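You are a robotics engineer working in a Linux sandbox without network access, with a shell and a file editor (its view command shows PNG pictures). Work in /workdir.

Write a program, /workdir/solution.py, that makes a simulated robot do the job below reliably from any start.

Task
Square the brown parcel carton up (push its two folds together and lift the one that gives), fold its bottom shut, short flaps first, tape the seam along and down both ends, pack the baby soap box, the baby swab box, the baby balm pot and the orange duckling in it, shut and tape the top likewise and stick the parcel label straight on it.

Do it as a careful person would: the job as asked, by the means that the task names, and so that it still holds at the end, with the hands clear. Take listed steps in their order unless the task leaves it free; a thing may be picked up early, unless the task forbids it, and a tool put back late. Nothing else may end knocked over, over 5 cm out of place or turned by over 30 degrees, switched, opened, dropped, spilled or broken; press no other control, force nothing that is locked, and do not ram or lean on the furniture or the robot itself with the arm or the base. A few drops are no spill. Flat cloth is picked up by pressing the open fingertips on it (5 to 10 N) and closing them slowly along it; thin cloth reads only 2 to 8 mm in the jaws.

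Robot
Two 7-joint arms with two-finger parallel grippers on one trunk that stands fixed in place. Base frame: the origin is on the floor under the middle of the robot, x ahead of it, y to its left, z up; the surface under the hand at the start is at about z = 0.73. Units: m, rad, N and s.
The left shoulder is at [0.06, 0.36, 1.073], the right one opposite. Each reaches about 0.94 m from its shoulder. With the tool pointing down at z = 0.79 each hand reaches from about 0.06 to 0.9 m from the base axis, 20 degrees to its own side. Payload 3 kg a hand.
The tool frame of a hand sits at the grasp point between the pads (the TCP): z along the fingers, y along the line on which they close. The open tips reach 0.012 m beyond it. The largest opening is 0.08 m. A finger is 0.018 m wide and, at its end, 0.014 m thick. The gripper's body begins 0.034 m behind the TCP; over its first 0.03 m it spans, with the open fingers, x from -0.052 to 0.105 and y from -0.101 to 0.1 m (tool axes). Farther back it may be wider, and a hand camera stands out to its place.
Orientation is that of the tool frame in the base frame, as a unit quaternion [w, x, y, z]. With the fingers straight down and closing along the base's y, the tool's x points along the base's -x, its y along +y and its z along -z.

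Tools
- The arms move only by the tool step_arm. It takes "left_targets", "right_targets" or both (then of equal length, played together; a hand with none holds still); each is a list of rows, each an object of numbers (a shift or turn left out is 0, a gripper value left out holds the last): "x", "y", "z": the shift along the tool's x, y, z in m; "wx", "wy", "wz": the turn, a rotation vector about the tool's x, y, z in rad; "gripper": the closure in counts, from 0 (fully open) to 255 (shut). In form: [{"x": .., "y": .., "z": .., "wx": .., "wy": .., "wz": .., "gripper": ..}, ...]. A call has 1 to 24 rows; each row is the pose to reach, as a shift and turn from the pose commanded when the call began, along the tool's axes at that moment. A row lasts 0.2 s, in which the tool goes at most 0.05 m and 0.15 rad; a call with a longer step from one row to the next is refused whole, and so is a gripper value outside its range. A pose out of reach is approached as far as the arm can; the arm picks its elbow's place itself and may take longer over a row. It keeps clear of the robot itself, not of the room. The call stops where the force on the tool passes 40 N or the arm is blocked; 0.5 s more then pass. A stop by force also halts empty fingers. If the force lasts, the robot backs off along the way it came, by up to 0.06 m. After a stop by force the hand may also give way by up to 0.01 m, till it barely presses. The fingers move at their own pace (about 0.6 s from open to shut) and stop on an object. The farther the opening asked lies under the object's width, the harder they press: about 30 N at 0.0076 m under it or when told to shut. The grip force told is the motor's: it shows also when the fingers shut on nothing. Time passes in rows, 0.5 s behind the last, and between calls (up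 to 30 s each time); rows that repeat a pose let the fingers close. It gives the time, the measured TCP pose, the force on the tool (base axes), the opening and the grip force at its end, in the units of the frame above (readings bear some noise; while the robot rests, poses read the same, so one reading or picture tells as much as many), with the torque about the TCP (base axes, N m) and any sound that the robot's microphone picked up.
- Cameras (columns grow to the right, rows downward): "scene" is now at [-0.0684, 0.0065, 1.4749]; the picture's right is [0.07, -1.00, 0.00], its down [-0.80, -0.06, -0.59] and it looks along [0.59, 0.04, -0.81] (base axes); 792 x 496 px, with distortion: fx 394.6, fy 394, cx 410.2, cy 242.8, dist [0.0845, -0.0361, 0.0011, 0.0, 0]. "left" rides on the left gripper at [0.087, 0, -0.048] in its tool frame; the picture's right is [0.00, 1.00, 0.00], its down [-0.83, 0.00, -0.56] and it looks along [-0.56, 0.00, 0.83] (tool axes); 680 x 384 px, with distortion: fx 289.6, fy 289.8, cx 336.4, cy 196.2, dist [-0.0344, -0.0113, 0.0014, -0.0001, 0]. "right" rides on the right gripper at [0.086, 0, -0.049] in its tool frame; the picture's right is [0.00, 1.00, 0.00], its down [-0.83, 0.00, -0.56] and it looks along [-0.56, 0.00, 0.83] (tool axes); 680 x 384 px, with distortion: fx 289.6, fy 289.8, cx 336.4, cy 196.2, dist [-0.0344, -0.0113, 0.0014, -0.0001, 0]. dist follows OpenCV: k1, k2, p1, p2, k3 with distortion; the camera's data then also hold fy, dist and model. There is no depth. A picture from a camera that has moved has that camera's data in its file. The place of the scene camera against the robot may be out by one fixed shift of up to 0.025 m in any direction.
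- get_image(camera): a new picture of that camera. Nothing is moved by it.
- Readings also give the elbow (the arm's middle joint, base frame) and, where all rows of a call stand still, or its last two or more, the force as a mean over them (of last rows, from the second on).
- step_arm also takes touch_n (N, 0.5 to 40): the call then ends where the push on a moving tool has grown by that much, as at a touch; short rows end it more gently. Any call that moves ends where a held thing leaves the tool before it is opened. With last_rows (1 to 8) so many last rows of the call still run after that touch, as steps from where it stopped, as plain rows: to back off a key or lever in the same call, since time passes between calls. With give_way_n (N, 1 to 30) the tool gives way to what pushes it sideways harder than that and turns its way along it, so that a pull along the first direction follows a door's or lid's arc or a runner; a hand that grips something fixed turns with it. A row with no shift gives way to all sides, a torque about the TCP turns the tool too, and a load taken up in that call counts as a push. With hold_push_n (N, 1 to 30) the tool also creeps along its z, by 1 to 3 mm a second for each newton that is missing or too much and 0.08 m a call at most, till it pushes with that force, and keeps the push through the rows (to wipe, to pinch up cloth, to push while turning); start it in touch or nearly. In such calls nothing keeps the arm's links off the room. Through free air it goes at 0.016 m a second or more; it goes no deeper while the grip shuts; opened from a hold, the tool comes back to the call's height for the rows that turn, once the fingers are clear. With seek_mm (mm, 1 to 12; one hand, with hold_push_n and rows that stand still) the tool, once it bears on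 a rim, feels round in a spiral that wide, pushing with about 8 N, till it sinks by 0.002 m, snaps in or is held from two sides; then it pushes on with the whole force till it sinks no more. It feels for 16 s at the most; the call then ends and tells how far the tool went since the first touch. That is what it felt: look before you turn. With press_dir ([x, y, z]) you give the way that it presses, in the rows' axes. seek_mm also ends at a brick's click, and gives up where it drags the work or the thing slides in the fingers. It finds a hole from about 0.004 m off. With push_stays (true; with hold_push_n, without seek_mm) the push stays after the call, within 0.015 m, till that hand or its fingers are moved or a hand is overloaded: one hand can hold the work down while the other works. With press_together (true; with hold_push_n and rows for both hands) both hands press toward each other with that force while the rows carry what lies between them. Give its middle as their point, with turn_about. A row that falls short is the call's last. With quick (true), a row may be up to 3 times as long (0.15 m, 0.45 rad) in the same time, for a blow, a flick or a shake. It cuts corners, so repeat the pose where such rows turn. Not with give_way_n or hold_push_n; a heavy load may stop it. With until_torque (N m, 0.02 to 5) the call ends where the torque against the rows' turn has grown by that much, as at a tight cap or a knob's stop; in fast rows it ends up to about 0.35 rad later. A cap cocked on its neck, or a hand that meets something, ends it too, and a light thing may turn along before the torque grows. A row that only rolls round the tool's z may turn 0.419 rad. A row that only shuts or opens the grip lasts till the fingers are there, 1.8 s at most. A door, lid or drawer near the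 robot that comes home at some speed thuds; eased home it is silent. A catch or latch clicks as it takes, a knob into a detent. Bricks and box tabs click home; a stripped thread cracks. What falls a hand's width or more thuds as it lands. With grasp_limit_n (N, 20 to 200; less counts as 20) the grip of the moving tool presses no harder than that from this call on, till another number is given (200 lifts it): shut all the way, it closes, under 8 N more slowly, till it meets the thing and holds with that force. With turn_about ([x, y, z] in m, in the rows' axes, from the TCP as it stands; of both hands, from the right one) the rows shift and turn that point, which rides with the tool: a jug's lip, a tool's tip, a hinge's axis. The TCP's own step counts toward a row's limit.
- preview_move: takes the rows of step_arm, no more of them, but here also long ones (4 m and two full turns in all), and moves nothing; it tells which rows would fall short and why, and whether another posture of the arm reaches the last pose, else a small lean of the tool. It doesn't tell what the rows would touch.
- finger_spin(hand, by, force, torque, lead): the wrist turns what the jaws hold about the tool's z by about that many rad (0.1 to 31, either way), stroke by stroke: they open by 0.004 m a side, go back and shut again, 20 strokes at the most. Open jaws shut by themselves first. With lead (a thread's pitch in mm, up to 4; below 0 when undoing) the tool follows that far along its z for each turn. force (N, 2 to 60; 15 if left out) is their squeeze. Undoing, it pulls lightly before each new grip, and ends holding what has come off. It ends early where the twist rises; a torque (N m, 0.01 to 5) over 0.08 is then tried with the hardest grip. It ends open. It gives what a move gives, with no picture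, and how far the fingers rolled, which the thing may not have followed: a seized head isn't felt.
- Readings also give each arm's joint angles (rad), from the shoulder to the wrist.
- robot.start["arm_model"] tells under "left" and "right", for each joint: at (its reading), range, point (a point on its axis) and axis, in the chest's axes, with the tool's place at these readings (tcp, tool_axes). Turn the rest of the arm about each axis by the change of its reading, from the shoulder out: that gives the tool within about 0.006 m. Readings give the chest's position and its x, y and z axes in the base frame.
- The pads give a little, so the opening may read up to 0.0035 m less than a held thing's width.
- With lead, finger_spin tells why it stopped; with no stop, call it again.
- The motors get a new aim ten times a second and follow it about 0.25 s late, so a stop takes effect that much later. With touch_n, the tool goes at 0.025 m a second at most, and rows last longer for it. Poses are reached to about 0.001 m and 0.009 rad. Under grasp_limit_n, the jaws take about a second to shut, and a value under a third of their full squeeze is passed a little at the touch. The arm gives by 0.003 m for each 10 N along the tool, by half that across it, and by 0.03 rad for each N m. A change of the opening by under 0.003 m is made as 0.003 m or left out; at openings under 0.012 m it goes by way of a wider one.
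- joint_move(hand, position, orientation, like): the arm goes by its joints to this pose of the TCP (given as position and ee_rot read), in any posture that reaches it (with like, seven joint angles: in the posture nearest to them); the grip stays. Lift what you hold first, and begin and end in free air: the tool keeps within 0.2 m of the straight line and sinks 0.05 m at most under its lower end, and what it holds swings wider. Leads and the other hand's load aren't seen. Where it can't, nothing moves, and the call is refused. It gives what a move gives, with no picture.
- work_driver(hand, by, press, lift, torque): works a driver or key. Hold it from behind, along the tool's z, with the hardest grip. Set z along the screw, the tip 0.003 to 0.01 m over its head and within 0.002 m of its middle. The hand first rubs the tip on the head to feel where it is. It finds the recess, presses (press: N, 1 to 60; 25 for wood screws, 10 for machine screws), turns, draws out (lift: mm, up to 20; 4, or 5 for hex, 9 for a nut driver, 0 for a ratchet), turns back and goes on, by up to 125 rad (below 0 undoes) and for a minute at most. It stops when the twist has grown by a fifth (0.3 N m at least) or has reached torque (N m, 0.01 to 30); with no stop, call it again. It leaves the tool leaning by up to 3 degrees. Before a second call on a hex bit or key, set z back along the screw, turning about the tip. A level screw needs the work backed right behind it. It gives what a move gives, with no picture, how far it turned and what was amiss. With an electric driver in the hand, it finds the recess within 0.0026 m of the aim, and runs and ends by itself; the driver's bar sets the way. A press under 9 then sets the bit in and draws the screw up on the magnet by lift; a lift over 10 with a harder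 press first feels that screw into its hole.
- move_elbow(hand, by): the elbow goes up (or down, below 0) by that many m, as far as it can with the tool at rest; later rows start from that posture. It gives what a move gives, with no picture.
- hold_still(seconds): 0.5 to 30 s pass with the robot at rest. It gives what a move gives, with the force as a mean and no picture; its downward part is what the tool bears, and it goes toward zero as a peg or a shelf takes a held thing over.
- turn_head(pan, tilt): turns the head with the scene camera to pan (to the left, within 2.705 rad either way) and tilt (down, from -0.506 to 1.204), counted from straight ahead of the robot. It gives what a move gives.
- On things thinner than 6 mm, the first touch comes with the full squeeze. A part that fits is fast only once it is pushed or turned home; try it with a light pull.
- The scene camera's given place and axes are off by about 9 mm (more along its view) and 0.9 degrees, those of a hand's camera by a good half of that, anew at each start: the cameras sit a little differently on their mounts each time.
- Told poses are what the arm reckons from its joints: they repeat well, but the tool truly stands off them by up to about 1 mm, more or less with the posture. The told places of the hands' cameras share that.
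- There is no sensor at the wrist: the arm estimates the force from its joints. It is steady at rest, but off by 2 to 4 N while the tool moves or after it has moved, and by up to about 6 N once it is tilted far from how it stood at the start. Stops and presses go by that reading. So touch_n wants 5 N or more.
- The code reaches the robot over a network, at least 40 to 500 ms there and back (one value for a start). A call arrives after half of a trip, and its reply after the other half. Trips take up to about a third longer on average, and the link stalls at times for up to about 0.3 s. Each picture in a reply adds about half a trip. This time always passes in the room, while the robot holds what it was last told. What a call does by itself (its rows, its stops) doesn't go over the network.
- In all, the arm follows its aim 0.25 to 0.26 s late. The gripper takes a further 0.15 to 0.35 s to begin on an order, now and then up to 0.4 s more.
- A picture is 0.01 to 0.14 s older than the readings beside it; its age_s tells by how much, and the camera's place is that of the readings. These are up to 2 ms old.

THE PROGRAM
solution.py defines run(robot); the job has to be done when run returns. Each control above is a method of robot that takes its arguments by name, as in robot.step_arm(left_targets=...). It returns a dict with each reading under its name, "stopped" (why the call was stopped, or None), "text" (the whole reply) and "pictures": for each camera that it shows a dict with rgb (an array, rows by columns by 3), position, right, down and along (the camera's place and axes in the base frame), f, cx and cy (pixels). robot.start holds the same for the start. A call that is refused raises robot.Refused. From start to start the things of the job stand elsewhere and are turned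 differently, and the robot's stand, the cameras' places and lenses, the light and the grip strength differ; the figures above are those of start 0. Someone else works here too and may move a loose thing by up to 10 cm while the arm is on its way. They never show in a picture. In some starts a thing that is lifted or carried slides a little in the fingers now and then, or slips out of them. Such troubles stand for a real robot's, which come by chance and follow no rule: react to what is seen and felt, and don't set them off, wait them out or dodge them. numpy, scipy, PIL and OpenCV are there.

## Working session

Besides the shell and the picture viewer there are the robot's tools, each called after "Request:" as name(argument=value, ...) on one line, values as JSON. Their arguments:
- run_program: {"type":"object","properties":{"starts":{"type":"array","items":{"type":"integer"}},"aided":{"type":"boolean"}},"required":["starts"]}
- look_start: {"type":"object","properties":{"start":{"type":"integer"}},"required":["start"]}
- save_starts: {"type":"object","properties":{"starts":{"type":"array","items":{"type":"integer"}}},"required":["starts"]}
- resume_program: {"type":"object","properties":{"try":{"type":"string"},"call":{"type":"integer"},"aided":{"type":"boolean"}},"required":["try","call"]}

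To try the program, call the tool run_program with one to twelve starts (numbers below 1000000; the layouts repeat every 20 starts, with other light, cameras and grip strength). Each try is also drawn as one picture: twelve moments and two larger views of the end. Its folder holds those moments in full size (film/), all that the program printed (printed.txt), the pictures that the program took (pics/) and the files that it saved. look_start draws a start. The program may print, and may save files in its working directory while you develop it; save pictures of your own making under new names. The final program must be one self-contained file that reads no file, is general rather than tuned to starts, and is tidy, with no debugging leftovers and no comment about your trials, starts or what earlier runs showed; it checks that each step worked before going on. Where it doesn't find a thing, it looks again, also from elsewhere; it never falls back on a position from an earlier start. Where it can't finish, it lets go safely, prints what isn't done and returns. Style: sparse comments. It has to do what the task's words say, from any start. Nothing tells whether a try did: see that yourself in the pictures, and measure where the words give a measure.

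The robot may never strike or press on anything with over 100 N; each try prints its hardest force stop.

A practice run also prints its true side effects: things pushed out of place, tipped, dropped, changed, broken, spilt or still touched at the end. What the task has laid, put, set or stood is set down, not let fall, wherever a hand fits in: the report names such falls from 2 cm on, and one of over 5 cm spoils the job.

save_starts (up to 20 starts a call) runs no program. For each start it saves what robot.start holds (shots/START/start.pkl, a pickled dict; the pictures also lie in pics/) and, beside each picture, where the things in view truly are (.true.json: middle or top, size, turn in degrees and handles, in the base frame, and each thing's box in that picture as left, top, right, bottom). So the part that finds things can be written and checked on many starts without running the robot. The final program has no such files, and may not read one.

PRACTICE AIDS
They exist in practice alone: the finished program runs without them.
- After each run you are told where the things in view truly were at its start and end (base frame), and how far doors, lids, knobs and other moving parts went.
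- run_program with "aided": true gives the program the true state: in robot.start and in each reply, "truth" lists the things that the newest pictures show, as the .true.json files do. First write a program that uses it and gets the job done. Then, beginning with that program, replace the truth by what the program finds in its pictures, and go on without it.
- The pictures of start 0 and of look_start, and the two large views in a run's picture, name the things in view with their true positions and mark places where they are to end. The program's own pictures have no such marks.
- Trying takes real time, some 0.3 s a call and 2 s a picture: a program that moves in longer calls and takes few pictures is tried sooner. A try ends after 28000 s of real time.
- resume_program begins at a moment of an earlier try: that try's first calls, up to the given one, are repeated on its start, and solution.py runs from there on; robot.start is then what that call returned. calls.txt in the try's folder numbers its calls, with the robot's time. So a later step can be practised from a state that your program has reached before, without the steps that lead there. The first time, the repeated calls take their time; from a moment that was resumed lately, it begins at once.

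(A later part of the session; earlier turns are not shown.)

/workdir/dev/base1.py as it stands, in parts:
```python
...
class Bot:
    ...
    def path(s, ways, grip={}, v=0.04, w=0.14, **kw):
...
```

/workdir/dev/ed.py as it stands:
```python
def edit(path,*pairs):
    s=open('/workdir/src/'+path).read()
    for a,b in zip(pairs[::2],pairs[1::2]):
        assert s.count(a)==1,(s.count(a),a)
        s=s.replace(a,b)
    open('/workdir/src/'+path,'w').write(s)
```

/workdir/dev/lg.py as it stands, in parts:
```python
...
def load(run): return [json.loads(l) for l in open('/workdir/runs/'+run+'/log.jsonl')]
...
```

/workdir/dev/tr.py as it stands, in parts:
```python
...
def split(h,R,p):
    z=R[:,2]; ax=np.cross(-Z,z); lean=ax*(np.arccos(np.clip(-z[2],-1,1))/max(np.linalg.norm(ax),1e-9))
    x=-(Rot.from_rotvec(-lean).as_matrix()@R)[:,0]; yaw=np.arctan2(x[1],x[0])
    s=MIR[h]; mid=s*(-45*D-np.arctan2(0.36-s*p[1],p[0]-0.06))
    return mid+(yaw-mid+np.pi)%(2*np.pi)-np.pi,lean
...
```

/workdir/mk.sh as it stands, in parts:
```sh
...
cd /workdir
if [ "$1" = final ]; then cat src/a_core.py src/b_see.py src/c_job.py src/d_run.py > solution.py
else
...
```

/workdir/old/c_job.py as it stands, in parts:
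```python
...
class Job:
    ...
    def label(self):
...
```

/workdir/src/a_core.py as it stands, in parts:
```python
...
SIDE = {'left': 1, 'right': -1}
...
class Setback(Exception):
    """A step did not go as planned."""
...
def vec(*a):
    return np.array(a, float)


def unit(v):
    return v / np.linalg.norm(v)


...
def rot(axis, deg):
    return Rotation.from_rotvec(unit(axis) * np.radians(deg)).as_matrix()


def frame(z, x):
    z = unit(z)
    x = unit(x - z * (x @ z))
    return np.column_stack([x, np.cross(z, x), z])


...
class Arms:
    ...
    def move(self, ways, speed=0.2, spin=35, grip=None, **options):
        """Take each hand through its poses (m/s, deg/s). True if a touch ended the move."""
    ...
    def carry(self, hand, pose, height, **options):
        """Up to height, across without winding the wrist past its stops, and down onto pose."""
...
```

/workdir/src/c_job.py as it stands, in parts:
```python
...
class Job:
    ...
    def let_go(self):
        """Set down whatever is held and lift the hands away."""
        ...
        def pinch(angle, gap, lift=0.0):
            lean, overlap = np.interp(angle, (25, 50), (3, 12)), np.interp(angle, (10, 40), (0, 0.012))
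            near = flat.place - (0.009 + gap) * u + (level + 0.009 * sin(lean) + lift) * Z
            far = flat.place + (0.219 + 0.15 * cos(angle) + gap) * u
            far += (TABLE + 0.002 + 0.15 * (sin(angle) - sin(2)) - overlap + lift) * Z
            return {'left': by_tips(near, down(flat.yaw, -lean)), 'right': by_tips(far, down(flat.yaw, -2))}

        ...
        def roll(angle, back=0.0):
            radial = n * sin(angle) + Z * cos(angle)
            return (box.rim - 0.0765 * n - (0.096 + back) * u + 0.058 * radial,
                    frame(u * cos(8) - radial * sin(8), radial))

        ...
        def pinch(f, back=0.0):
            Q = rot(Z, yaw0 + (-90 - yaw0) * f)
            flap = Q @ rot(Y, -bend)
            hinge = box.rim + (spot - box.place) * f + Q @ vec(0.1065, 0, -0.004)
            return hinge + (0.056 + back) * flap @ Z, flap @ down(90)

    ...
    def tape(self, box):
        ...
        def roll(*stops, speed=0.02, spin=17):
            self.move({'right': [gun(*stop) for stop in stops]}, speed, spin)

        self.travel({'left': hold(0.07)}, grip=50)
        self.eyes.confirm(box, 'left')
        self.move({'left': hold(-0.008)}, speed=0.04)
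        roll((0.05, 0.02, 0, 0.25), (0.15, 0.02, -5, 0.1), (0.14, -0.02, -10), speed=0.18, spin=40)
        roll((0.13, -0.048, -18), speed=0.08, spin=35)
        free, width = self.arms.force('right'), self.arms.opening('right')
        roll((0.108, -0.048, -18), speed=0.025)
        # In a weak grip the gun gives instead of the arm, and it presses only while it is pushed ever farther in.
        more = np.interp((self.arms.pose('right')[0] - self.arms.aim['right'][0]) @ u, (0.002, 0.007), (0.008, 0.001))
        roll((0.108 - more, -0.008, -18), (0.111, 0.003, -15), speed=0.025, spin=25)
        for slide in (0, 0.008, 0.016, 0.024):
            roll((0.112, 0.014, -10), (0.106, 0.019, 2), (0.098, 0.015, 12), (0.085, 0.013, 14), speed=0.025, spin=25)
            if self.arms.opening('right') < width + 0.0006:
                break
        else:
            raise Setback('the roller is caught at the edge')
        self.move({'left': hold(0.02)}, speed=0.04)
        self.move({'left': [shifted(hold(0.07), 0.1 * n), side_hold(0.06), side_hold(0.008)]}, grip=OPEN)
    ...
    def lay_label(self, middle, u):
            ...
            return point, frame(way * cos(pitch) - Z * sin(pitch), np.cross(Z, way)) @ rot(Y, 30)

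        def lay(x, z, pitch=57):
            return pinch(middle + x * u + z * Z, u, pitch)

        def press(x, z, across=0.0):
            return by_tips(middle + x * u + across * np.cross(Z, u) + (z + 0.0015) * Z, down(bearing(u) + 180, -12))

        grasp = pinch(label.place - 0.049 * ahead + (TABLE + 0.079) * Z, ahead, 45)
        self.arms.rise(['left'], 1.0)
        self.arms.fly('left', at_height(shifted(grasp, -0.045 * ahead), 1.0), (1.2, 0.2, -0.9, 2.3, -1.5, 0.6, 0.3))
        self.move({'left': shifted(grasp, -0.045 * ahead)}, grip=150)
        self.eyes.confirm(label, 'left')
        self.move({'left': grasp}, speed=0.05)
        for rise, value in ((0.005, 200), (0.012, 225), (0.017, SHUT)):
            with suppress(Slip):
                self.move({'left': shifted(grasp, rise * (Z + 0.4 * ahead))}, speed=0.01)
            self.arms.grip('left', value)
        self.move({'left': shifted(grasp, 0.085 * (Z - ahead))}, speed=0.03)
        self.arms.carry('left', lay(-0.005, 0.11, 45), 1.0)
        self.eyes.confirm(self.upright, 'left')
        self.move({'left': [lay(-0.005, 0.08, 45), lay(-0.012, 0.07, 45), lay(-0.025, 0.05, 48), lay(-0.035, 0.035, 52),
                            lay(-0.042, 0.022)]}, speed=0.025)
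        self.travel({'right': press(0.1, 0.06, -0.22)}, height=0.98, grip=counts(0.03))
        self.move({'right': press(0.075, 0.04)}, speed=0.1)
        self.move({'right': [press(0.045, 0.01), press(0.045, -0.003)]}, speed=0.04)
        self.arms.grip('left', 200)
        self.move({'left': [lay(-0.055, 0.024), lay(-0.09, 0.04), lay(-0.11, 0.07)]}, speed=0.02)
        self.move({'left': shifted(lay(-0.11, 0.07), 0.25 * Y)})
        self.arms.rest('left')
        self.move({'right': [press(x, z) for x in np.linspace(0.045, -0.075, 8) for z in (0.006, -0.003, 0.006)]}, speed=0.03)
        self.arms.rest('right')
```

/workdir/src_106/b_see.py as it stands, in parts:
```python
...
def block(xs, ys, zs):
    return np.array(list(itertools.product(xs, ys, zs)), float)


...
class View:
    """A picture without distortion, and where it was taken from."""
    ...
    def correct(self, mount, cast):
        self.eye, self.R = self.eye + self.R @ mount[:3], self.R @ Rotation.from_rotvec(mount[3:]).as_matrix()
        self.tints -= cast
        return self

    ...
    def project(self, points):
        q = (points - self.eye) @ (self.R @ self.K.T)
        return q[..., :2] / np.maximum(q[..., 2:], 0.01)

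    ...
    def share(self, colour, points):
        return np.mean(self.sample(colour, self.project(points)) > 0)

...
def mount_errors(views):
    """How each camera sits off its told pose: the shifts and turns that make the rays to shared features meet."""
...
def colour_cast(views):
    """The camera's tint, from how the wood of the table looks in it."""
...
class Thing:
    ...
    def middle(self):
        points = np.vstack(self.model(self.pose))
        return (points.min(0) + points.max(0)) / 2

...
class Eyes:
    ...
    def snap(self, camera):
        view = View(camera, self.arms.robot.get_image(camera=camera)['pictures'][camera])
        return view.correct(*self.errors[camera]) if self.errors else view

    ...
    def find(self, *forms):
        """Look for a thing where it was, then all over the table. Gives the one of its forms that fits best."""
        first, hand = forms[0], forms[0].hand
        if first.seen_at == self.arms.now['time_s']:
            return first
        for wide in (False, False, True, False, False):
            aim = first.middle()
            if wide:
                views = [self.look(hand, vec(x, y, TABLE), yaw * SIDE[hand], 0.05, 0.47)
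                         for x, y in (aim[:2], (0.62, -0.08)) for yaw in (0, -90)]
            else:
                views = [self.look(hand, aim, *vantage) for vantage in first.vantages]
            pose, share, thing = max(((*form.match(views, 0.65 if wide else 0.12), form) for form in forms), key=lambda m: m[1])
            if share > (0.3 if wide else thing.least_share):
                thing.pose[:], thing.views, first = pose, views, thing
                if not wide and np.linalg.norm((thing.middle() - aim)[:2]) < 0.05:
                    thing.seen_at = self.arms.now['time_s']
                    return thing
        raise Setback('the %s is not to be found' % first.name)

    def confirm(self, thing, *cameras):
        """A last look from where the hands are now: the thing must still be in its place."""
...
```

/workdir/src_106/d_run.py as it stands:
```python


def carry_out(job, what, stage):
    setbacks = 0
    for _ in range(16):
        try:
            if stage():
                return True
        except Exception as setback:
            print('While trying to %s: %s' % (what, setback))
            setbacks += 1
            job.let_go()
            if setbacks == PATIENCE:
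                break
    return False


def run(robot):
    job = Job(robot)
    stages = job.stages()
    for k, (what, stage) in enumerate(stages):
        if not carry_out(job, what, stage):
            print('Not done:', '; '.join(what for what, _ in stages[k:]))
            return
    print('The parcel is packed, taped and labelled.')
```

```bash
cd /workdir; cat src/shadow.py; cat dev/ed.py; cat dev/tp.py; cat dev/ez.py; ls runs/109_start217 runs/109_start212 runs/108_start212 | head -120
```

```text
# ---------------- development shim ----------------
import json, pickle, base64, traceback, sys, inspect
np.set_printoptions(precision=3, suppress=True, linewidth=200)
_run = run


def _truth(r):
    return {t['name'].replace('brown parcel carton', 'c'): {k: v for k, v in t.items() if k in ('centre', 'yaw', 'tilt', 'now', 'top')} for t in r.get('truth', []) or []}


def _box_pose(T):
    c = T['c']; ang = next((T[k]['now'] if k != 'c back wall' else 180 - T[k]['now'] for k in ('c left wall', 'c right wall', 'c back wall') if k in T), 89)
    up = c['centre'][2] < 0.82; Q = rot(Z, c['yaw']); u, n = Q[:, 0], Q[:, 1]
    ctr = vec(*c['centre']) + 0.0765 * (cos(ang) * u + sin(ang) * n * (-1 if up else 1)); e = 'top' if up else 'bottom'
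    g = lambda s: T.get('c %s %s flap' % (s, e), {}).get('now', np.nan)
    return vec(ctr[0], ctr[1], c['yaw'], 180 - ang if up else ang, g('left'), g('right'), *((g('back'), g('front')) if up else (g('front'), g('back'))))


def _true_pose(thing, T):
    try:
        if isinstance(thing, Box):
            t = _box_pose(T)
            return t if abs(wrap(t[2] - thing.yaw)) < 90 else vec(*t[:2], t[2] + 180, *t[[3, 5, 4, 7, 6]])
        if isinstance(thing, Flat):
            c = T['c']; return vec(*(vec(*c['centre']) - 0.105 * rot(Z, c['yaw']) @ X)[:2], c['yaw'], T['c left wall']['now'] if 'c left wall' in T else 180 - T['c back wall']['now'])
        if thing.name == 'tape gun':
            t = T['blue tape gun']; return vec(*(vec(*t['centre']) + rot(Z, t['yaw']) @ vec(0.141, -0.05, 0))[:2], t['yaw'])
        t = T[thing.name]
        if thing.name == 'parcel label': return vec(*t['centre'][:2], t['yaw'] + 90)
        return vec(*t['centre'][:2], t['yaw'] if 'pot' not in thing.name else thing.yaw)
    except KeyError:
        return None


def _err(thing, T):
    t = _true_pose(thing, T); s = '%s %.3f %.3f %s' % (thing.name.split()[-2 if 'box' in thing.name else -1], *thing.pose[:2], ' '.join('%.0f' % a for a in thing.pose[2:3 if isinstance(thing, Gift) else None]))
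    if t is None: return s
    e = thing.pose - t; e[:2] *= 1e3; e[2] = wrap(e[2], 0, 180)
    tilt = T.get(thing.name, T.get('c', {}) if thing.name == 'carton' else {}).get('tilt', 0)
    return s + ' err ' + ' '.join('%.0f' % a for a in e) + (' tilt %d' % tilt if tilt not in (0, 90) else '')


def run(robot):
    S = dict(n=BASE, T={}, tag='', fresh={})
    if 'left_position' not in robot.start: robot.start = robot.hold_still(seconds=0.5); S['n'] += 1
    log = open('log.jsonl', 'a'); full = open('full.txt', 'a')

    def say(*a, loud=False):
        print(*a, file=full, flush=True)
        if loud: print(*a)

    def where():
        fs = [f for f in traceback.extract_stack() if f.name in dir(Job) or f.name in dir(Eyes)]
        return '>'.join('%s:%d' % (f.name, f.lineno) for f in fs[-3:])

    for m in ('step_arm', 'joint_move', 'hold_still', 'get_image', 'turn_head', 'move_elbow'):
        def w(f, m):
            def g(**k):
                S['n'] += 1
                r = f(**k); T = _truth(r); S['T'].update(T); S['fresh'].update(T)
                d = dict(n=S['n'], m=m, at=where(), T=T, t=r.get('time_s'), stopped=r.get('stopped'),
                         text=[l for l in r.get('text', '').split('\n') if l.startswith('heard') or 'leant' in l or 'reach' in l])
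                if m == 'get_image':
                    p = r['pictures'][k['camera']]; d.update(cam=k['camera'], pos=[float(x) for x in p['position']], tag=S['tag'])
                    r0 = job.arms.now
                else: r0 = r
                d['tool'] = {h: [r0[h + '_position'], r0[h + '_ee_rot'], r0[h + '_joint angles'], r0[h + '_opening'], r0[h + '_wrist_force']] for h in SIDE}
                print(json.dumps(d), file=log, flush=True)
                if any('thud' in l or 'leant' in l for l in d['text']): say('  !', S['n'], d['at'], d['text'], loud=True)
                return r
            return g
        setattr(robot, m, w(getattr(robot, m), m))

    things = lambda: dict(flat=job.flat, inverted=job.inverted, upright=job.upright, gun=job.gun, label=job.label, **{g.name: g for g in job.gifts})

    def state():
        return dict(poses={k: t.pose.copy() for k, t in things().items()}, carton=next(k for k, t in things().items() if t is job.carton), errors=job.eyes.errors,
                    attrs={k: v for k, v in job.__dict__.items() if isinstance(v, (np.ndarray, float, bool, int, set, dict)) or k == 'board'})

    find, confirm = Eyes.find, Eyes.confirm

    def find2(self, *forms):
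        n = S['n']; S['fresh'] = {}; S['tag'] = [next((k for k, t in things().items() if t is forms[0]), '?'), forms[0].pose.tolist()]
        t = find(self, *forms)
        if S['n'] > n: say('  %d find %s share %.2f' % (S['n'], _err(t, S['fresh']), fit(t.model, t.pose, t.spread * 0.01, t.views, t.colour, 0.003)[1]))
        return t

    def confirm2(self, thing, *cameras):
        S['fresh'] = {}; S['tag'] = [next(k for k, t in things().items() if t is thing), thing.pose.tolist()]
        try: return confirm(self, thing, *cameras)
        finally: say('  %d confirm %s' % (S['n'], _err(thing, S['fresh'])))

    Eyes.find, Eyes.confirm = find2, confirm2
    job = Job(robot)
    if STATE:
        st = pickle.loads(base64.b64decode(STATE))
        for k, t in things().items(): t.pose = st['poses'][k]
        job.carton = things()[st['carton']]; job.eyes.errors = st['errors']; job.__dict__.update(st['attrs'])
        job.board = (*job.board, 0)[:6]
        for g in job.gifts: g.pose, g.board = g.pose[:3], job.board
    exec(base64.b64decode(HOOK).decode(), dict(globals(), job=job))
    let_go = job.let_go; setbacks = [0]

    def let_go2():
        say('    at', S['n'], ' '.join('%s:%d' % (f.name, f.lineno) for f in traceback.extract_tb(sys.exc_info()[2])[1:]), loud=True)
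        setbacks[0] += 1
        if setbacks[0] > MAXSET: job.eyes.snap('left'); job.eyes.snap('right'); raise KeyboardInterrupt
        let_go()
    job.let_go = let_go2
    stages = job.stages()
    try:
        for k, (what, stage) in list(enumerate(stages))[FIRST:LAST + 1]:
            def step():
                pickle.dump(state(), open('state_%d_%d.pkl' % (k, S['n']), 'wb'))
                say('== %d %s call %d t=%.0f' % (k, what, S['n'], job.arms.now['time_s']))
                S['k'] = S.get('k', 0) + 1
                if S['k'] > getattr(job, 'steps', 999): raise KeyboardInterrupt
                return stage()
            if not carry_out(job, what, step):
                print('Not done:', what, 'call', S['n']); return
            if k == 0:
                for t in things().values():
                    if not isinstance(t, Box): say('  survey', _err(t, S['T']))
                say('  plan', {k: np.round(getattr(job, k), 3).tolist() for k in 'edge spot tape_spot flip_spot gun_home gun_park'.split()})
        print('done', LAST, 'call', S['n'], 't=%.0f' % job.arms.now['time_s'])
    except KeyboardInterrupt:
        pass
def edit(path,*pairs):
    s=open('/workdir/src/'+path).read()
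    for a,b in zip(pairs[::2],pairs[1::2]):
        assert s.count(a)==1,(s.count(a),a)
        s=s.replace(a,b)
    open('/workdir/src/'+path,'w').write(s)
"""tp.py RUNGLOB: the taping passes in the carton's true frame"""
import sys,glob,json
src=open('/workdir/src/a_core.py').read(); exec(src)
sh=open('/workdir/src/shadow.py').read(); exec(sh[sh.index('def _box_pose'):sh.index('def _true_pose')])
N=int(sys.argv[1])
for d in [d for p in sys.argv[2:] for d in sorted(glob.glob('/workdir/runs/'+p))]:
    L=[json.loads(l) for l in open(d+'/log.jsonl')]; T={}; k=0; o=[]
    for e in L:
        T.update(e['T']); fn=e['at'].split('>')[-1]
        if not fn.startswith(('tape:','roll:')) or e['m']!='step_arm':
            if fn.startswith('put_gun') and o: print(d.split('/')[-1][4:],*o,sep=' | '); o=[];k=0
            continue
        k+=1
        b=_box_pose(T); u=rot(Z,b[2])@X; u*=np.sign(u[0]); n=np.cross(Z,u); top=vec(b[0],b[1],TABLE+(0.1135 if T['c']['centre'][2]<0.82 else 0.1865)+0.002)
        p,q,_,op,F=e['tool']['right']; R=Rotation.from_quat(q[1:]+q[:1]).as_matrix()@down(0,-18).T; r=vec(*p)-R@vec(-0.181,0.033,0)
        if k==1: b0=top
        if np.linalg.norm(r-top)<0.17 and len(o)<N:
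            if not o: F0=vec(*F)
            o.append('%d r %.1f %.1f %.1f F %.0f %.0f c %.1f%s'%(e['n'],(r-top)@u*1e3,(r-top)@n*1e3,(r-top)[2]*1e3,(F-F0)@u,(F-F0)[2],(top-b0)@u*1e3,'' if 'c' in e['T'] else '?'))
"""ez.py RUN...: zoomed pictures of the tape's ends"""
import sys,json,glob,cv2,numpy as np
sys.path.insert(0,'/workdir/dev')
from pic import pic
o=[]
for run in [d.split('/')[-1] for p in sys.argv[1:] for d in sorted(glob.glob('/workdir/runs/'+p))]:
    L=[json.loads(l) for l in open('/workdir/runs/%s/log.jsonl'%run)]; T={}
    for d in L:
        T.update(d['T'])
        if d['m']=='get_image' and 'ends_taped' in d['at']:
            f=pic(run,d['n']); J=json.load(open(f[:-3]+'json')); c=T['c']; y=np.radians(c['yaw']); u=np.array([np.cos(y),np.sin(y),0]); n=np.array([-u[1],u[0],0]); up=c['centre'][2]<0.82
            m=np.array(c['centre'])+0.0765*n*(-1 if up else 1)+[0,0,0.03]; e=np.array(J['position']); m=m+0.108*u*np.sign((e-m)@u)
            q=np.array([J['right'],J['down'],J['along']])@(m-e); px=np.array([J['cx'],J['cy']])+J['f']*q[:2]/q[2]; h=int(0.085*J['f']/q[2])
            im=cv2.getRectSubPix(cv2.imread(f),(2*h,2*h),tuple(map(float,px))); im=cv2.resize(im,(200,200),interpolation=cv2.INTER_CUBIC); im=np.uint8(255*(im/255.)**0.65)
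            cv2.putText(im,'%s %d'%(run[9:],d['n']),(4,14),0,.5,(0,255,255),1); o.append(im)
C=min(8,len(o)); o+=[o[0]*0]*(-len(o)%C)
cv2.imwrite('/tmp/ez.png',np.vstack([np.hstack(o[i:i+C]) for i in range(0,len(o),C)]))
runs/108_start212:
calls.txt
film
film.png
pics
printed.txt
solution.py

runs/109_start212:
calls.txt
film
film.png
full.txt
log.jsonl
pics
printed.txt
solution.py
state_0_0.pkl
state_1_29.pkl
state_1_44.pkl
state_2_123.pkl
state_2_50.pkl
state_2_65.pkl
state_2_92.pkl
state_3_130.pkl
state_3_139.pkl
state_3_166.pkl
state_4_172.pkl
state_4_181.pkl
state_4_207.pkl
state_4_243.pkl
state_4_271.pkl
state_4_288.pkl
state_4_333.pkl
state_5_344.pkl
state_5_357.pkl
state_5_374.pkl
state_5_396.pkl
state_6_400.pkl
state_6_408.pkl
state_6_425.pkl
state_6_439.pkl
state_7_447.pkl
state_7_466.pkl
state_8_470.pkl
state_8_492.pkl

runs/109_start217:
calls.txt
film
film.png
full.txt
log.jsonl
pics
printed.txt
solution.py
state_0_0.pkl
state_10_658.pkl
state_10_680.pkl
state_10_725.pkl
state_11_729.pkl
state_11_744.pkl
state_11_772.pkl
state_12_779.pkl
state_12_788.pkl
state_12_836.pkl
state_1_29.pkl
state_1_44.pkl
state_2_123.pkl
state_2_50.pkl
state_2_65.pkl
state_2_92.pkl
state_3_130.pkl
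state_3_139.pkl
state_3_166.pkl
state_4_172.pkl
state_4_181.pkl
state_4_198.pkl
state_4_246.pkl
state_4_304.pkl
state_4_334.pkl
state_4_350.pkl
state_4_405.pkl
state_4_463.pkl
state_5_474.pkl
state_5_487.pkl
state_5_504.pkl
state_5_526.pkl
state_6_530.pkl
state_6_538.pkl
state_6_555.pkl
state_6_569.pkl
state_7_577.pkl
state_7_596.pkl
state_8_600.pkl
state_8_625.pkl
state_9_629.pkl
state_9_654.pkl
```

```bash
cd /workdir; cat dev/lab3.py; cat dev/mont.py; python3 dev/mont.py /tmp/m.png 3 0.7 runs/114_start212/pics/823_left.png runs/114_start212/pics/828_left.png runs/114_start212/pics/846_left.png runs/114_start212/pics/857_left.png runs/111_start212/pics/727_left.png runs/111_start212/pics/728_left.png; ls runs/114_start212/pics | tail -50 | tr '\n' ' '; cat runs/114_start212/printed.txt | head -60
```

```text
def run(robot):
    if 'left_position' not in robot.start: robot.start = robot.hold_still(seconds=0.5)
    A = Arms(robot); p, R = A.aim['left']
    w = (R @ rot(Y, -30))[:, 2]; u = unit(w * (1, 1, 0)); middle = p + 0.005 * u - 0.11 * Z
    def pinch(point, way, pitch): return point, frame(way * cos(pitch) - Z * sin(pitch), np.cross(Z, way)) @ rot(Y, 30)
    def lay(x, z, pitch=57): return pinch(middle + x * u + z * Z, u, pitch)
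    def state():
        t = next((t for t in A.now.get('truth', []) if t['name'] == 'parcel label'), None)
        d = vec(*t['centre']) - middle; return round(1e3 * d @ u), round(1e3 * d[2]), t['tilt']
    rng = np.random.default_rng(1); snaps = 0
    for z0 in ZS:
        bad = 0
        for i in range(N):
            dz = rng.uniform(-0.0015, 0.0015); z = z0 + dz
            way = [lay(-0.005, 0.08 + dz, 45), lay(-0.012, 0.07 + dz, 45), lay(-0.025, 0.05 + dz, 48), lay(-0.035, 0.035 + dz, 52), lay(-0.042, z)]
            A.move({'left': way}, speed=0.025); a = state()
            if (i == 0 or a[2] > 15) and snaps < 8: robot.get_image(camera='left'); snaps += 1
            A.move({'left': way[-2::-1] + [lay(-0.005, 0.11, 45)]}, speed=0.025); b = state()
            if a[2] > 15 or abs(b[2] - 55) > 5 or abs(b[1] - 71) > 5: print(z0, i, a, b); bad += 1
        print('z', z0, 'odd', bad, 'of', N, a, b)
import sys,cv2,numpy as np
# mont.py out cols scale [rot] files...
out=sys.argv[1]; cols=int(sys.argv[2]); sc=float(sys.argv[3]); fs=sys.argv[4:]
ims=[]
for f in fs:
    r=f.endswith(':r'); f=f[:-2] if r else f
    im=cv2.imread(f)
    if r: im=im[::-1,::-1].copy()
    im=cv2.resize(im,None,fx=sc,fy=sc,interpolation=cv2.INTER_CUBIC if sc>1 else cv2.INTER_AREA)
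    cv2.putText(im,f.split('/')[-1][:-4],(4,14),0,0.5,(0,255,255),1)
    ims.append(im)
H=max(i.shape[0] for i in ims);W=max(i.shape[1] for i in ims)
rows=(len(ims)+cols-1)//cols
G=np.zeros((rows*H,cols*W,3),np.uint8)
for k,i in enumerate(ims): G[k//cols*H:k//cols*H+i.shape[0],k%cols*W:k%cols*W+i.shape[1]]=i
cv2.imwrite(out,G)
725_left.json 725_left.png 727_left.json 727_left.png 823_left.json 823_left.png 828_left.json 828_left.png 846_left.json 846_left.png 857_left.json 857_left.png 860_left.json 860_left.png 0.028 2 (2, 17, 1) (22, 84, 89)
0.028 39 (7, 17, 1) (25, 80, 88)
0.028 45 (-1, 24, 50) (29, 67, 55)
0.028 47 (0, 23, 45) (28, 67, 55)
0.028 48 (7, 17, 1) (24, 79, 97)
0.028 52 (8, 17, 1) (24, 79, 97)
0.028 54 (8, 17, 1) (26, 78, 93)
0.028 55 (-1, 28, 55) (30, 66, 55)
0.028 58 (9, 17, 1) (26, 78, 94)
0.028 59 (10, 17, 1) (27, 78, 93)
z 0.028 odd 10 of 60 (10, 17, 1) (27, 78, 93)
0.022 0 (12, 16, 1) (31, 65, 55)
0.022 1 (-1, 31, 50) (31, 65, 55)
0.022 2 (12, 16, 1) (31, 65, 55)
0.022 3 (12, 16, 1) (31, 65, 55)
0.022 4 (12, 16, 1) (31, 65, 55)
0.022 5 (13, 16, 1) (27, 77, 94)
0.022 6 (13, 16, 1) (26, 76, 99)
0.022 7 (12, 16, 1) (27, 76, 97)
0.022 8 (13, 15, 1) (31, 64, 55)
0.022 9 (13, 15, 1) (27, 76, 96)
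0.022 10 (13, 15, 1) (32, 64, 55)
0.022 11 (13, 15, 1) (29, 76, 93)
0.022 12 (14, 15, 1) (33, 63, 55)
0.022 13 (13, 15, 1) (32, 63, 55)
0.022 14 (14, 15, 1) (33, 63, 55)
0.022 15 (14, 14, 1) (33, 63, 55)
0.022 16 (14, 15, 1) (33, 63, 55)
0.022 17 (13, 15, 1) (28, 75, 96)
0.022 18 (14, 15, 1) (33, 63, 55)
0.022 19 (14, 15, 1) (33, 63, 55)
0.022 20 (14, 15, 1) (29, 75, 94)
0.022 21 (14, 14, 1) (32, 63, 55)
0.022 22 (14, 14, 1) (33, 62, 55)
0.022 23 (15, 14, 1) (33, 63, 55)
0.022 24 (14, 14, 1) (33, 62, 55)
0.022 25 (15, 14, 1) (33, 62, 55)
0.022 26 (15, 14, 1) (33, 62, 55)
0.022 27 (15, 14, 1) (33, 62, 55)
0.022 28 (15, 14, 1) (28, 74, 97)
0.022 29 (15, 14, 1) (34, 62, 55)
0.022 30 (15, 14, 1) (34, 61, 55)
0.022 31 (15, 13, 1) (34, 61, 55)
0.022 32 (15, 13, 1) (33, 62, 55)
0.022 33 (16, 13, 1) (34, 61, 55)
0.022 34 (16, 13, 1) (34, 61, 55)
0.022 35 (15, 13, 1) (34, 61, 55)
0.022 36 (16, 13, 1) (34, 61, 55)
0.022 37 (16, 14, 1) (34, 61, 55)
0.022 38 (16, 13, 1) (34, 60, 55)
0.022 39 (16, 13, 1) (35, 60, 55)
0.022 40 (15, 13, 1) (34, 61, 55)
0.022 41 (16, 13, 1) (35, 60, 55)
0.022 42 (15, 13, 1) (35, 61, 55)
0.022 43 (16, 13, 1) (34, 61, 55)
0.022 44 (16, 13, 1) (34, 60, 55)
0.022 45 (16, 13, 1) (35, 60, 55)
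0.022 46 (17, 12, 1) (30, 71, 98)
0.022 47 (18, 11, 1) (36, 59, 55)
0.022 48 (20, 11, 1) (37, 58, 55)[ WARN:0@0.055] global loadsave.cpp:275 findDecoder imread_('runs/111_start212/pics/727_left.png'): can't open/read file: check file path/integrity
Traceback (most recent call last):
  File "/workdir/dev/mont.py", line 9, in <module>
    im=cv2.resize(im,None,fx=sc,fy=sc,interpolation=cv2.INTER_CUBIC if sc>1 else cv2.INTER_AREA)
cv2.error: OpenCV(4.12.0) /io/opencv/modules/imgproc/src/resize.cpp:4208: error: (-215:Assertion failed) !ssize.empty() in function 'resize'
```

View /tmp/m.png

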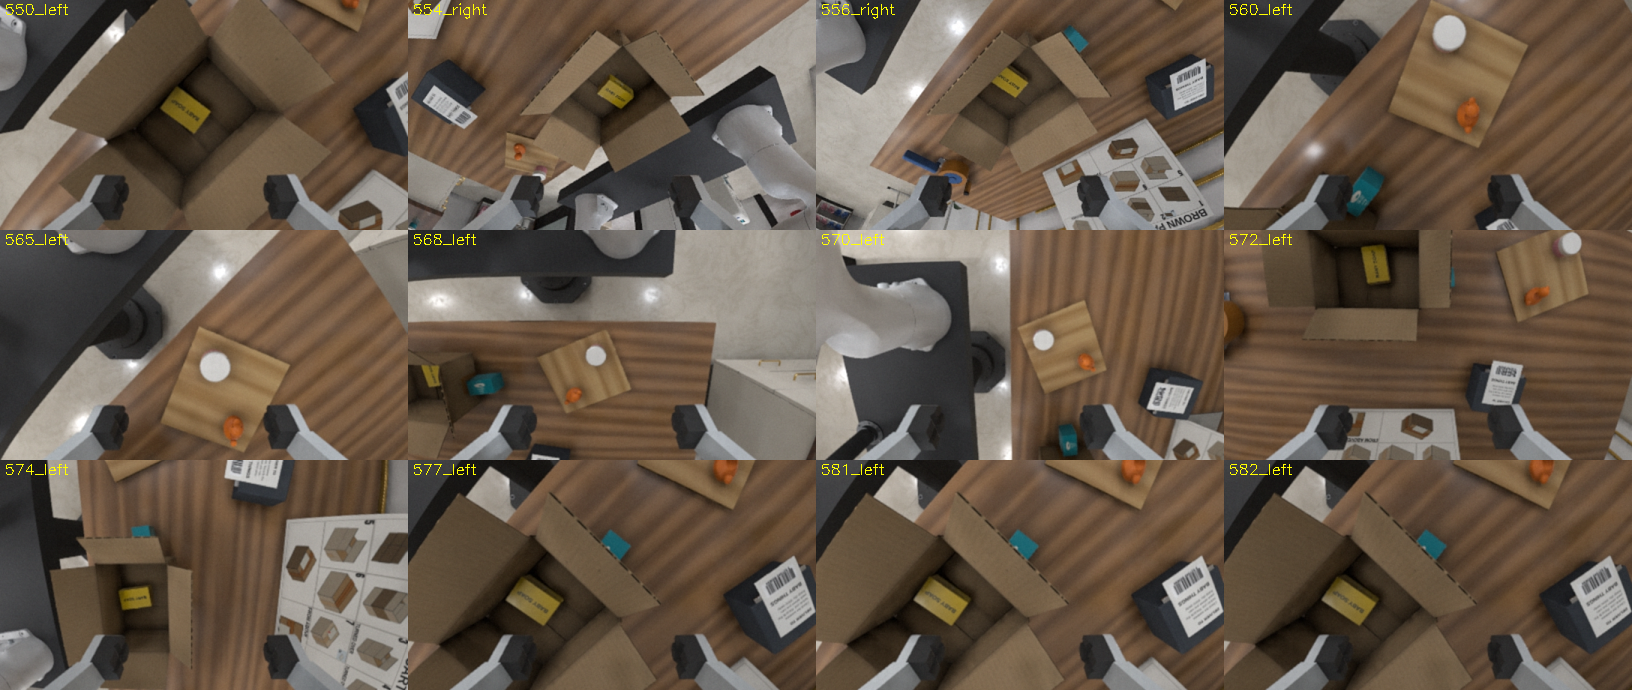

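```bash
cd /workdir; ls runs/11[0-4]_start212/pics | grep png | tr '\n' ' '; python3 dev/mont.py /tmp/m.png 3 0.7 runs/114_start212/pics/{823,828,846,857,727}_left.png runs/111_start212/pics/728_left.png
```

```text
731_scene.png 732_left.png 733_right.png 727_scene.png 728_left.png 729_right.png 724_left.png 725_left.png 725_left.png 727_left.png 823_left.png 828_left.png 846_left.png 857_left.png 860_left.png 
```

View /tmp/m.png

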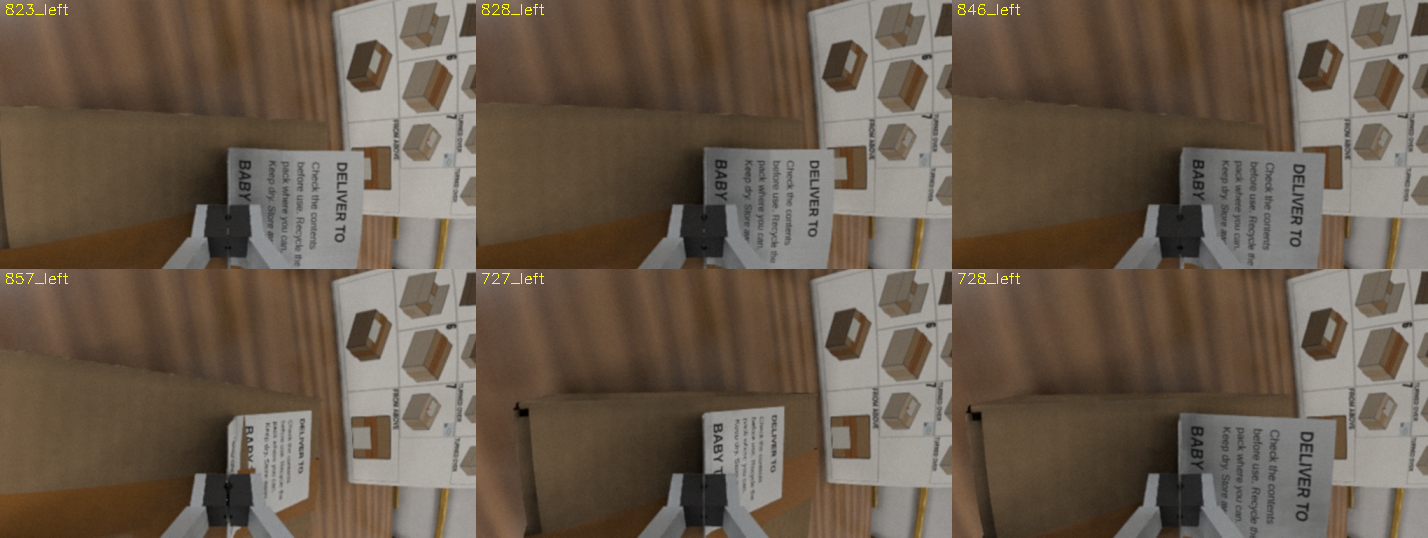

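```bash
cd /workdir; cat > dev/lab4.py <<'E'
import sys,json
exec(open('/workdir/src/a_core.py').read()+open('/workdir/src/b_see.py').read())
from PIL import Image
o=[]
for f in sys.argv[1:]:
    J=json.load(open(f[:-3]+'json')); J['rgb']=np.array(Image.open(f).convert('RGB')); v=View('left',J)
    Rc=np.column_stack([(0,1,0),(-0.83,0,-0.56),(-0.56,0,0.83)]); R=v.R@np.linalg.inv(Rc); p=v.eye-R@vec(0.087,0,-0.048)
    w=(R@rot(Y,-30))[:,2]; u=unit(w*(1,1,0)); middle=p+0.042*u-0.022*Z
    Q=np.column_stack([u,np.cross(Z,u),Z]); im=v.rgb.copy(); r=[]
    for xs in ((0.02,0.03,0.04),(0.08,0.09,0.1)):
        P=middle+block(xs,(0,0.01,0.02,0.03),(0,))@Q.T; r.append(v.share(wood,P))
        for q in v.project(P): cv2.circle(im,tuple(np.int32(q)),2,(0,255,0),-1)
    print(f,np.round(r,2)); o.append(im[130:,250:600,::-1])
cv2.imwrite('/tmp/m.png',np.vstack([np.hstack(o[:3]),np.hstack(o[3:6])]))
E
python3 dev/lab4.py runs/114_start212/pics/{823,846,857,727,725}_left.png runs/111_start212/pics/728_left.png
```

```text
runs/114_start212/pics/823_left.png [0.   0.08]
runs/114_start212/pics/846_left.png [0.   0.17]
runs/114_start212/pics/857_left.png [0.33 0.5 ]
runs/114_start212/pics/727_left.png [0.33 0.5 ]
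runs/114_start212/pics/725_left.png [0.42 0.17]
runs/111_start212/pics/728_left.png [0. 0.]
```

View /tmp/m.png

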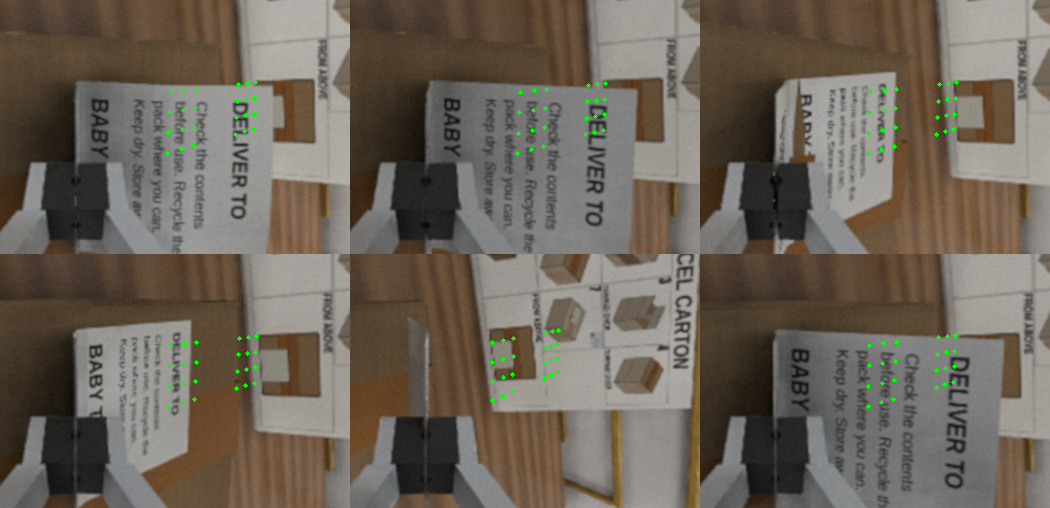

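```bash
cd /workdir; cat > dev/lab4.py <<'E'
import sys,json,glob
exec(open('/workdir/src/a_core.py').read()+open('/workdir/src/b_see.py').read())
from PIL import Image
def load(f):
    J=json.load(open(f[:-3]+'json')); J['rgb']=np.array(Image.open(f).convert('RGB')); return View(f.split('_')[-1][:-4],J)
fs=sorted(f for f in glob.glob('/workdir/runs/108_start212/pics/*.png') if 'scene' not in f and not f.split('/')[-1].startswith('000'))[:12]
vs=[load(f) for f in fs]; M=mount_errors(vs); E=(M['left'],colour_cast([v for v in vs if v.camera=='left'])); print(E)
o=[]; middle=None
for f in sys.argv[1:]:
    v=load(f)
    Rc=np.column_stack([(0,1,0),(-0.83,0,-0.56),(-0.56,0,0.83)]); R=v.R@np.linalg.inv(Rc); p=v.eye-R@vec(0.087,0,-0.048)
    w=(R@rot(Y,-30))[:,2]; u=unit(w*(1,1,0)); middle=p+0.042*u; print(p[2]-0.8455); middle[2]=0.8455
    v.correct(*E)
    Q=np.column_stack([u,np.cross(Z,u),Z]); im=v.rgb.copy(); r=[]
    for xs in ((0.02,0.03,0.04),(0.08,0.09,0.1)):
        P=middle+block(xs,(0,0.01,0.02,0.03),(0,))@Q.T; r.append(v.share(wood,P))
        for q in v.project(P): cv2.circle(im,tuple(np.int32(q)),2,(0,255,0),-1)
    print(f,np.round(r,2)); o.append(im[130:,250:600,::-1])
cv2.imwrite('/tmp/m.png',np.vstack([np.hstack(o[:3]),np.hstack(o[3:6])]))
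E
python3 dev/lab4.py runs/114_start212/pics/{823,846,857,727,860}_left.png runs/111_start212/pics/728_left.png
```

```text
(array([ 0.00317723, -0.00027671, -0.00034502, -0.01299878,  0.01163736,
       -0.00214446]), array([0.00901422, 0.01052612]))
0.031085621945137087
runs/114_start212/pics/823_left.png [0.08 0.25]
0.03249803591022449
runs/114_start212/pics/846_left.png [0.   0.25]
0.032166259351620985
runs/114_start212/pics/857_left.png [0. 1.]
0.02838338354114711
runs/114_start212/pics/727_left.png [0. 1.]
0.03171147830423937
runs/114_start212/pics/860_left.png [0.   0.25]
0.02560222144638402
runs/111_start212/pics/728_left.png [0.   0.25]
```

View /tmp/m.png

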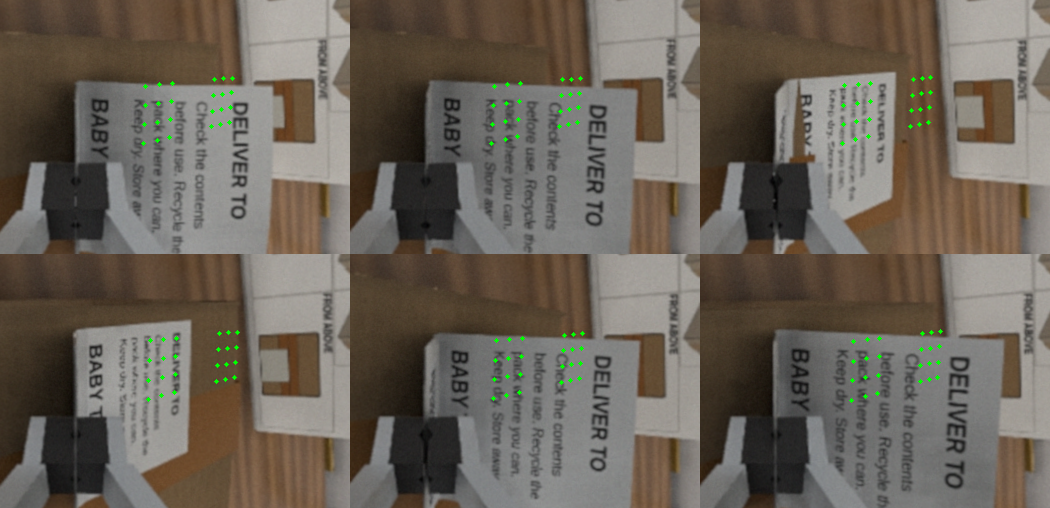

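```bash
cd /workdir; cat > /tmp/e.py <<'E'
import sys; sys.path.insert(0,'/workdir/dev')
from ed import edit
edit('c_job.py',
"""        self.arms.carry('left', lay(-0.005, 0.11, 45), 1.0)
        self.eyes.confirm(self.upright, 'left')
        self.move({'left': [lay(-0.005, 0.08, 45), lay(-0.012, 0.07, 45), lay(-0.025, 0.05, 48), lay(-0.035, 0.035, 52),
                            lay(-0.042, 0.022)]}, speed=0.025)
""",
"""        way = [lay(-0.005, 0.11, 45), lay(-0.005, 0.08, 45), lay(-0.012, 0.07, 45), lay(-0.025, 0.05, 48),
               lay(-0.035, 0.035, 52), lay(-0.042, 0.022)]
        self.arms.carry('left', way[0], 1.0)
        self.eyes.confirm(self.upright, 'left')
        self.move({'left': way[1:]}, speed=0.025)
        for _ in range(3):
            view = self.eyes.snap('left')
            if bare(view, 0.03):
                raise Setback('the label is not in the hand')
            if bare(view, 0.09):
                break
            # It has sprung up and hides the carton's far end: lay it anew.
            self.move({'left': way[-2::-1]}, speed=0.025)
            self.move({'left': way[1:]}, speed=0.025)
""",
"""        grasp = pinch(label.place - 0.049""",
"""        def bare(view, x):
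            return view.share(wood, middle + block((x - 0.01, x, x + 0.01), (-0.005, 0.005, 0.015), (0,)) @ frame(Z, u).T) > 0.6

        grasp = pinch(label.place - 0.049""")
edit('d_run.py',
"""            print('Not done:',""",
"""            job.let_go()
            print('Not done:',""")
edit('b_see.py',
"""        for wide in (False, False, True, False, False):
""",
"""        yaw, offset, height = first.vantages[0]
        usual, other = first.vantages, [(yaw - 45 * SIDE[hand], max(offset, 0.16), height), *first.vantages[1:]]
        for wide in (False, False, True, False, False, False):
""",
"""for vantage in first.vantages]""","""for vantage in usual]""",
"""                    return thing
        raise""",
"""                    return thing
            elif not wide:
                usual, other = other, usual
        raise""")
E
python3 /tmp/e.py; python3 dev/tp.py 5 109_start217 109_start213 109_start212; cat runs/109_start217/full.txt | grep -v confirm | sed -n 1,200p | grep -A40 '== 4' | head -50
```

```text
start217 | 220 r 142.0 -1.1 -20.5 F 0 0 c 0.0 | 221 r 132.0 -0.8 -48.2 F 0 -0 c 0.0 | 222 r 113.9 0.1 -48.6 F 6 -1 c -0.2 | 223 r 111.5 -1.4 3.9 F 1 -0 c 0.3 | 224 r 97.6 -1.2 15.5 F 3 4 c 0.3
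start217 | 278 r 140.6 2.9 -19.5 F 0 0 c 0.4 | 279 r 130.1 2.7 -47.9 F 1 1 c 0.4 | 280 r 113.1 3.9 -49.0 F 6 0 c 0.4 | 281 r 111.7 2.7 3.2 F 1 1 c 0.4 | 282 r 97.0 2.5 15.6 F 0 -1 c 0.4
start217 | 379 r 141.0 -0.2 -20.0 F 0 0 c -0.5 | 380 r 131.0 2.1 -47.7 F -2 -3 c -0.5 | 381 r 112.3 1.1 -48.6 F 6 -0 c -0.5 | 382 r 111.7 1.0 3.5 F 2 -1 c -0.5 | 383 r 96.6 0.7 15.3 F 3 -2 c -0.5
start217 | 437 r 140.0 4.1 -20.8 F 0 0 c -0.1 | 438 r 129.5 3.7 -48.3 F 1 -1 c -0.1 | 439 r 112.5 2.8 -49.7 F 6 -0 c -1.0 | 440 r 111.1 3.6 2.8 F 0 -0 c -0.1 | 441 r 96.5 2.4 15.0 F 2 0 c -0.1
start217 | 810 r 142.0 1.8 -20.6 F 0 0 c 0.0 | 811 r 130.2 0.4 -48.5 F -0 -1 c 0.0 | 812 r 112.2 0.1 -48.8 F 3 -2 c 0.0 | 813 r 112.2 0.2 2.8 F 0 -2 c 0.0 | 814 r 97.3 0.5 15.0 F -2 1 c 0.0
start213 | 203 r 139.4 -2.9 -20.9 F 0 0 c -0.4 | 204 r 130.3 -2.6 -48.3 F -1 2 c -0.4 | 205 r 117.2 -1.7 -50.4 F 9 2 c -0.7 | 206 r 111.9 -3.1 2.5 F 2 2 c -0.2 | 207 r 96.5 -2.8 15.4 F -0 4 c -0.2
start213 | 536 r 140.9 -0.7 -20.2 F 0 0 c 0.0 | 537 r 130.1 -0.8 -48.4 F -1 -1 c 0.0 | 538 r 118.1 -0.2 -50.0 F 7 -1 c -0.5 | 539 r 114.4 -0.6 2.7 F 2 -0 c -1.4 | 540 r 98.2 -0.3 15.1 F 1 2 c -1.4
start212 | 307 r 142.2 -0.9 -20.1 F 0 0 c -0.8 | 308 r 131.6 -0.5 -47.6 F 1 -1 c -0.8 | 309 r 116.4 -0.1 -48.8 F 7 -1 c -0.5 | 310 r 113.4 -1.0 4.1 F 2 -1 c -0.5 | 311 r 97.6 -1.2 15.7 F 1 2 c 0.0
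== 4 tape the bottom call 172 t=351
== 4 tape the bottom call 181 t=374
  188 find carton 0.459 -0.174 30 89 84 82 45 61 err 0 1 -0 -1 -3 -6 0 9 share 0.71
== 4 tape the bottom call 198 t=409
  205 find carton 0.471 -0.167 30 89 85 83 46 58 err 0 0 -0 -1 -2 -4 2 7 share 0.73
  208 find gun 0.657 -0.658 1 err -1 -1 -0 share 1.00
== 4 tape the bottom call 246 t=525
  253 find carton 0.470 -0.167 30 89 90 89 93 83 err -1 0 0 -1 0 -1 3 -7 share 0.71
  266 find gun 0.659 -0.660 -0 err 0 -0 -0 share 0.99
== 4 tape the bottom call 304 t=665
  311 find carton 0.470 -0.168 30 89 90 90 86 83 err -1 0 -0 -0 1 -0 -4 -8 share 0.74
  324 find gun 0.658 -0.662 -0 err -1 -1 -0 share 0.99
    at 331 step:1770 seal:1398 take_gun:993 move:185
== 4 tape the bottom call 334 t=720
  339 find carton 0.470 -0.168 29 90 90 90 86 82 err -2 1 -1 1 1 -0 -5 -8 share 0.73
  348 find gun 0.658 -0.660 -0 err 0 1 -0 share 0.99
== 4 tape the bottom call 350 t=751
  354 find carton 0.470 -0.168 29 90 90 89 85 83 err -2 1 -1 0 0 -0 -5 -7 share 0.76
  367 find gun 0.658 -0.660 -0 err 0 1 -0 share 0.99
== 4 tape the bottom call 405 t=883
  412 find carton 0.471 -0.168 30 89 90 90 87 82 err -1 -0 0 -0 0 -0 -3 -8 share 0.68
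  425 find gun 0.659 -0.662 -0 err -0 -1 -0 share 0.99
== 4 tape the bottom call 463 t=1021
  470 find carton 0.471 -0.168 30 90 89 90 91 81 err -1 0 -0 1 -0 -0 1 -9 share 0.72
== 5 turn the carton over call 474 t=1044
  478 find carton 0.470 -0.168 30 90 90 88 87 81 err -1 1 0 0 0 -1 -3 -10 share 0.74
== 5 turn the carton over call 487 t=1072
  494 find carton 0.465 -0.159 359 92 89 90 84 84 err -0 0 -1 2 -1 0 -6 -6 share 0.86
== 5 turn the carton over call 504 t=1106
  511 find carton 0.477 -0.159 360 91 88 90 83 85 err 0 1 0 1 -1 0 -7 -5 share 0.84
== 5 turn the carton over call 526 t=1158
  530 find carton 0.481 -0.159 -1 92 -2 0 -0 -0 err -1 1 -1 2 -1 -0 -1 -0 share 0.86
== 6 open the top call 530 t=1167
== 6 open the top call 538 t=1187
  546 find carton 0.482 -0.159 -1 92 -2 1 -42 -45 err -1 -1 -0 2 -0 1 1 -2 share 0.78
== 6 open the top call 555 t=1221
  561 find carton 0.468 -0.159 270 89 -1 -0 -43 -44 err -1 1 -0 -2 0 -1 0 -0 share 0.82
== 6 open the top call 569 t=1255
  577 find carton 0.468 -0.160 269 90 -46 -43 -43 -44 err -0 -1 0 -0 -2 1 0 -0 share 0.79
== 7 pack the baby soap box call 577 t=1270
  581 find soap 0.394 0.289 -2 err 1 -0 -1 share 1.00
== 7 pack the baby soap box call 596 t=1310
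== 8 pack the baby swab box call 600 t=1315
  606 find carton 0.468 -0.160 269 90 -46 -42 -43 -44 err -1 -1 0 -0 -3 2 -0 -0 share 0.81
  610 find swab 0.507 0.209 8 err 1 0 -1 share 1.00
== 8 pack the baby swab box call 625 t=1367
== 9 pack the baby balm pot call 629 t=1373
  635 find carton 0.464 -0.158 272 90 -46 -42 -45 -43 err -0 -1 -0 -0 -2 2 -1 1 share 0.80
  639 find pot 0.400 0.201 2 err 0 0 0 share 1.00
== 9 pack the baby balm pot call 654 t=1424
```

```bash
cd /workdir; cat > /tmp/e.py <<'E'
import sys; sys.path.insert(0,'/workdir/dev')
from ed import edit
edit('c_job.py',
"""(0.002, 0.007), (0.008, 0.001))
        roll((0.108 - more, -0.008, -18), (0.111, 0.003, -15), speed=0.025, spin=25)""",
"""(0.004, 0.009), (0.012, 0.001))
        roll((0.108 - more, -0.008, -18), (0.111, 0.003, -15), speed=0.025, spin=25)""")
E
python3 /tmp/e.py; HOOK='job.steps=2' ./mk.sh 4 4 3 runs/109_start217/state_4_198.pkl; python3 dev/ez.py 109_start217
```

```text
resume at call 198
```

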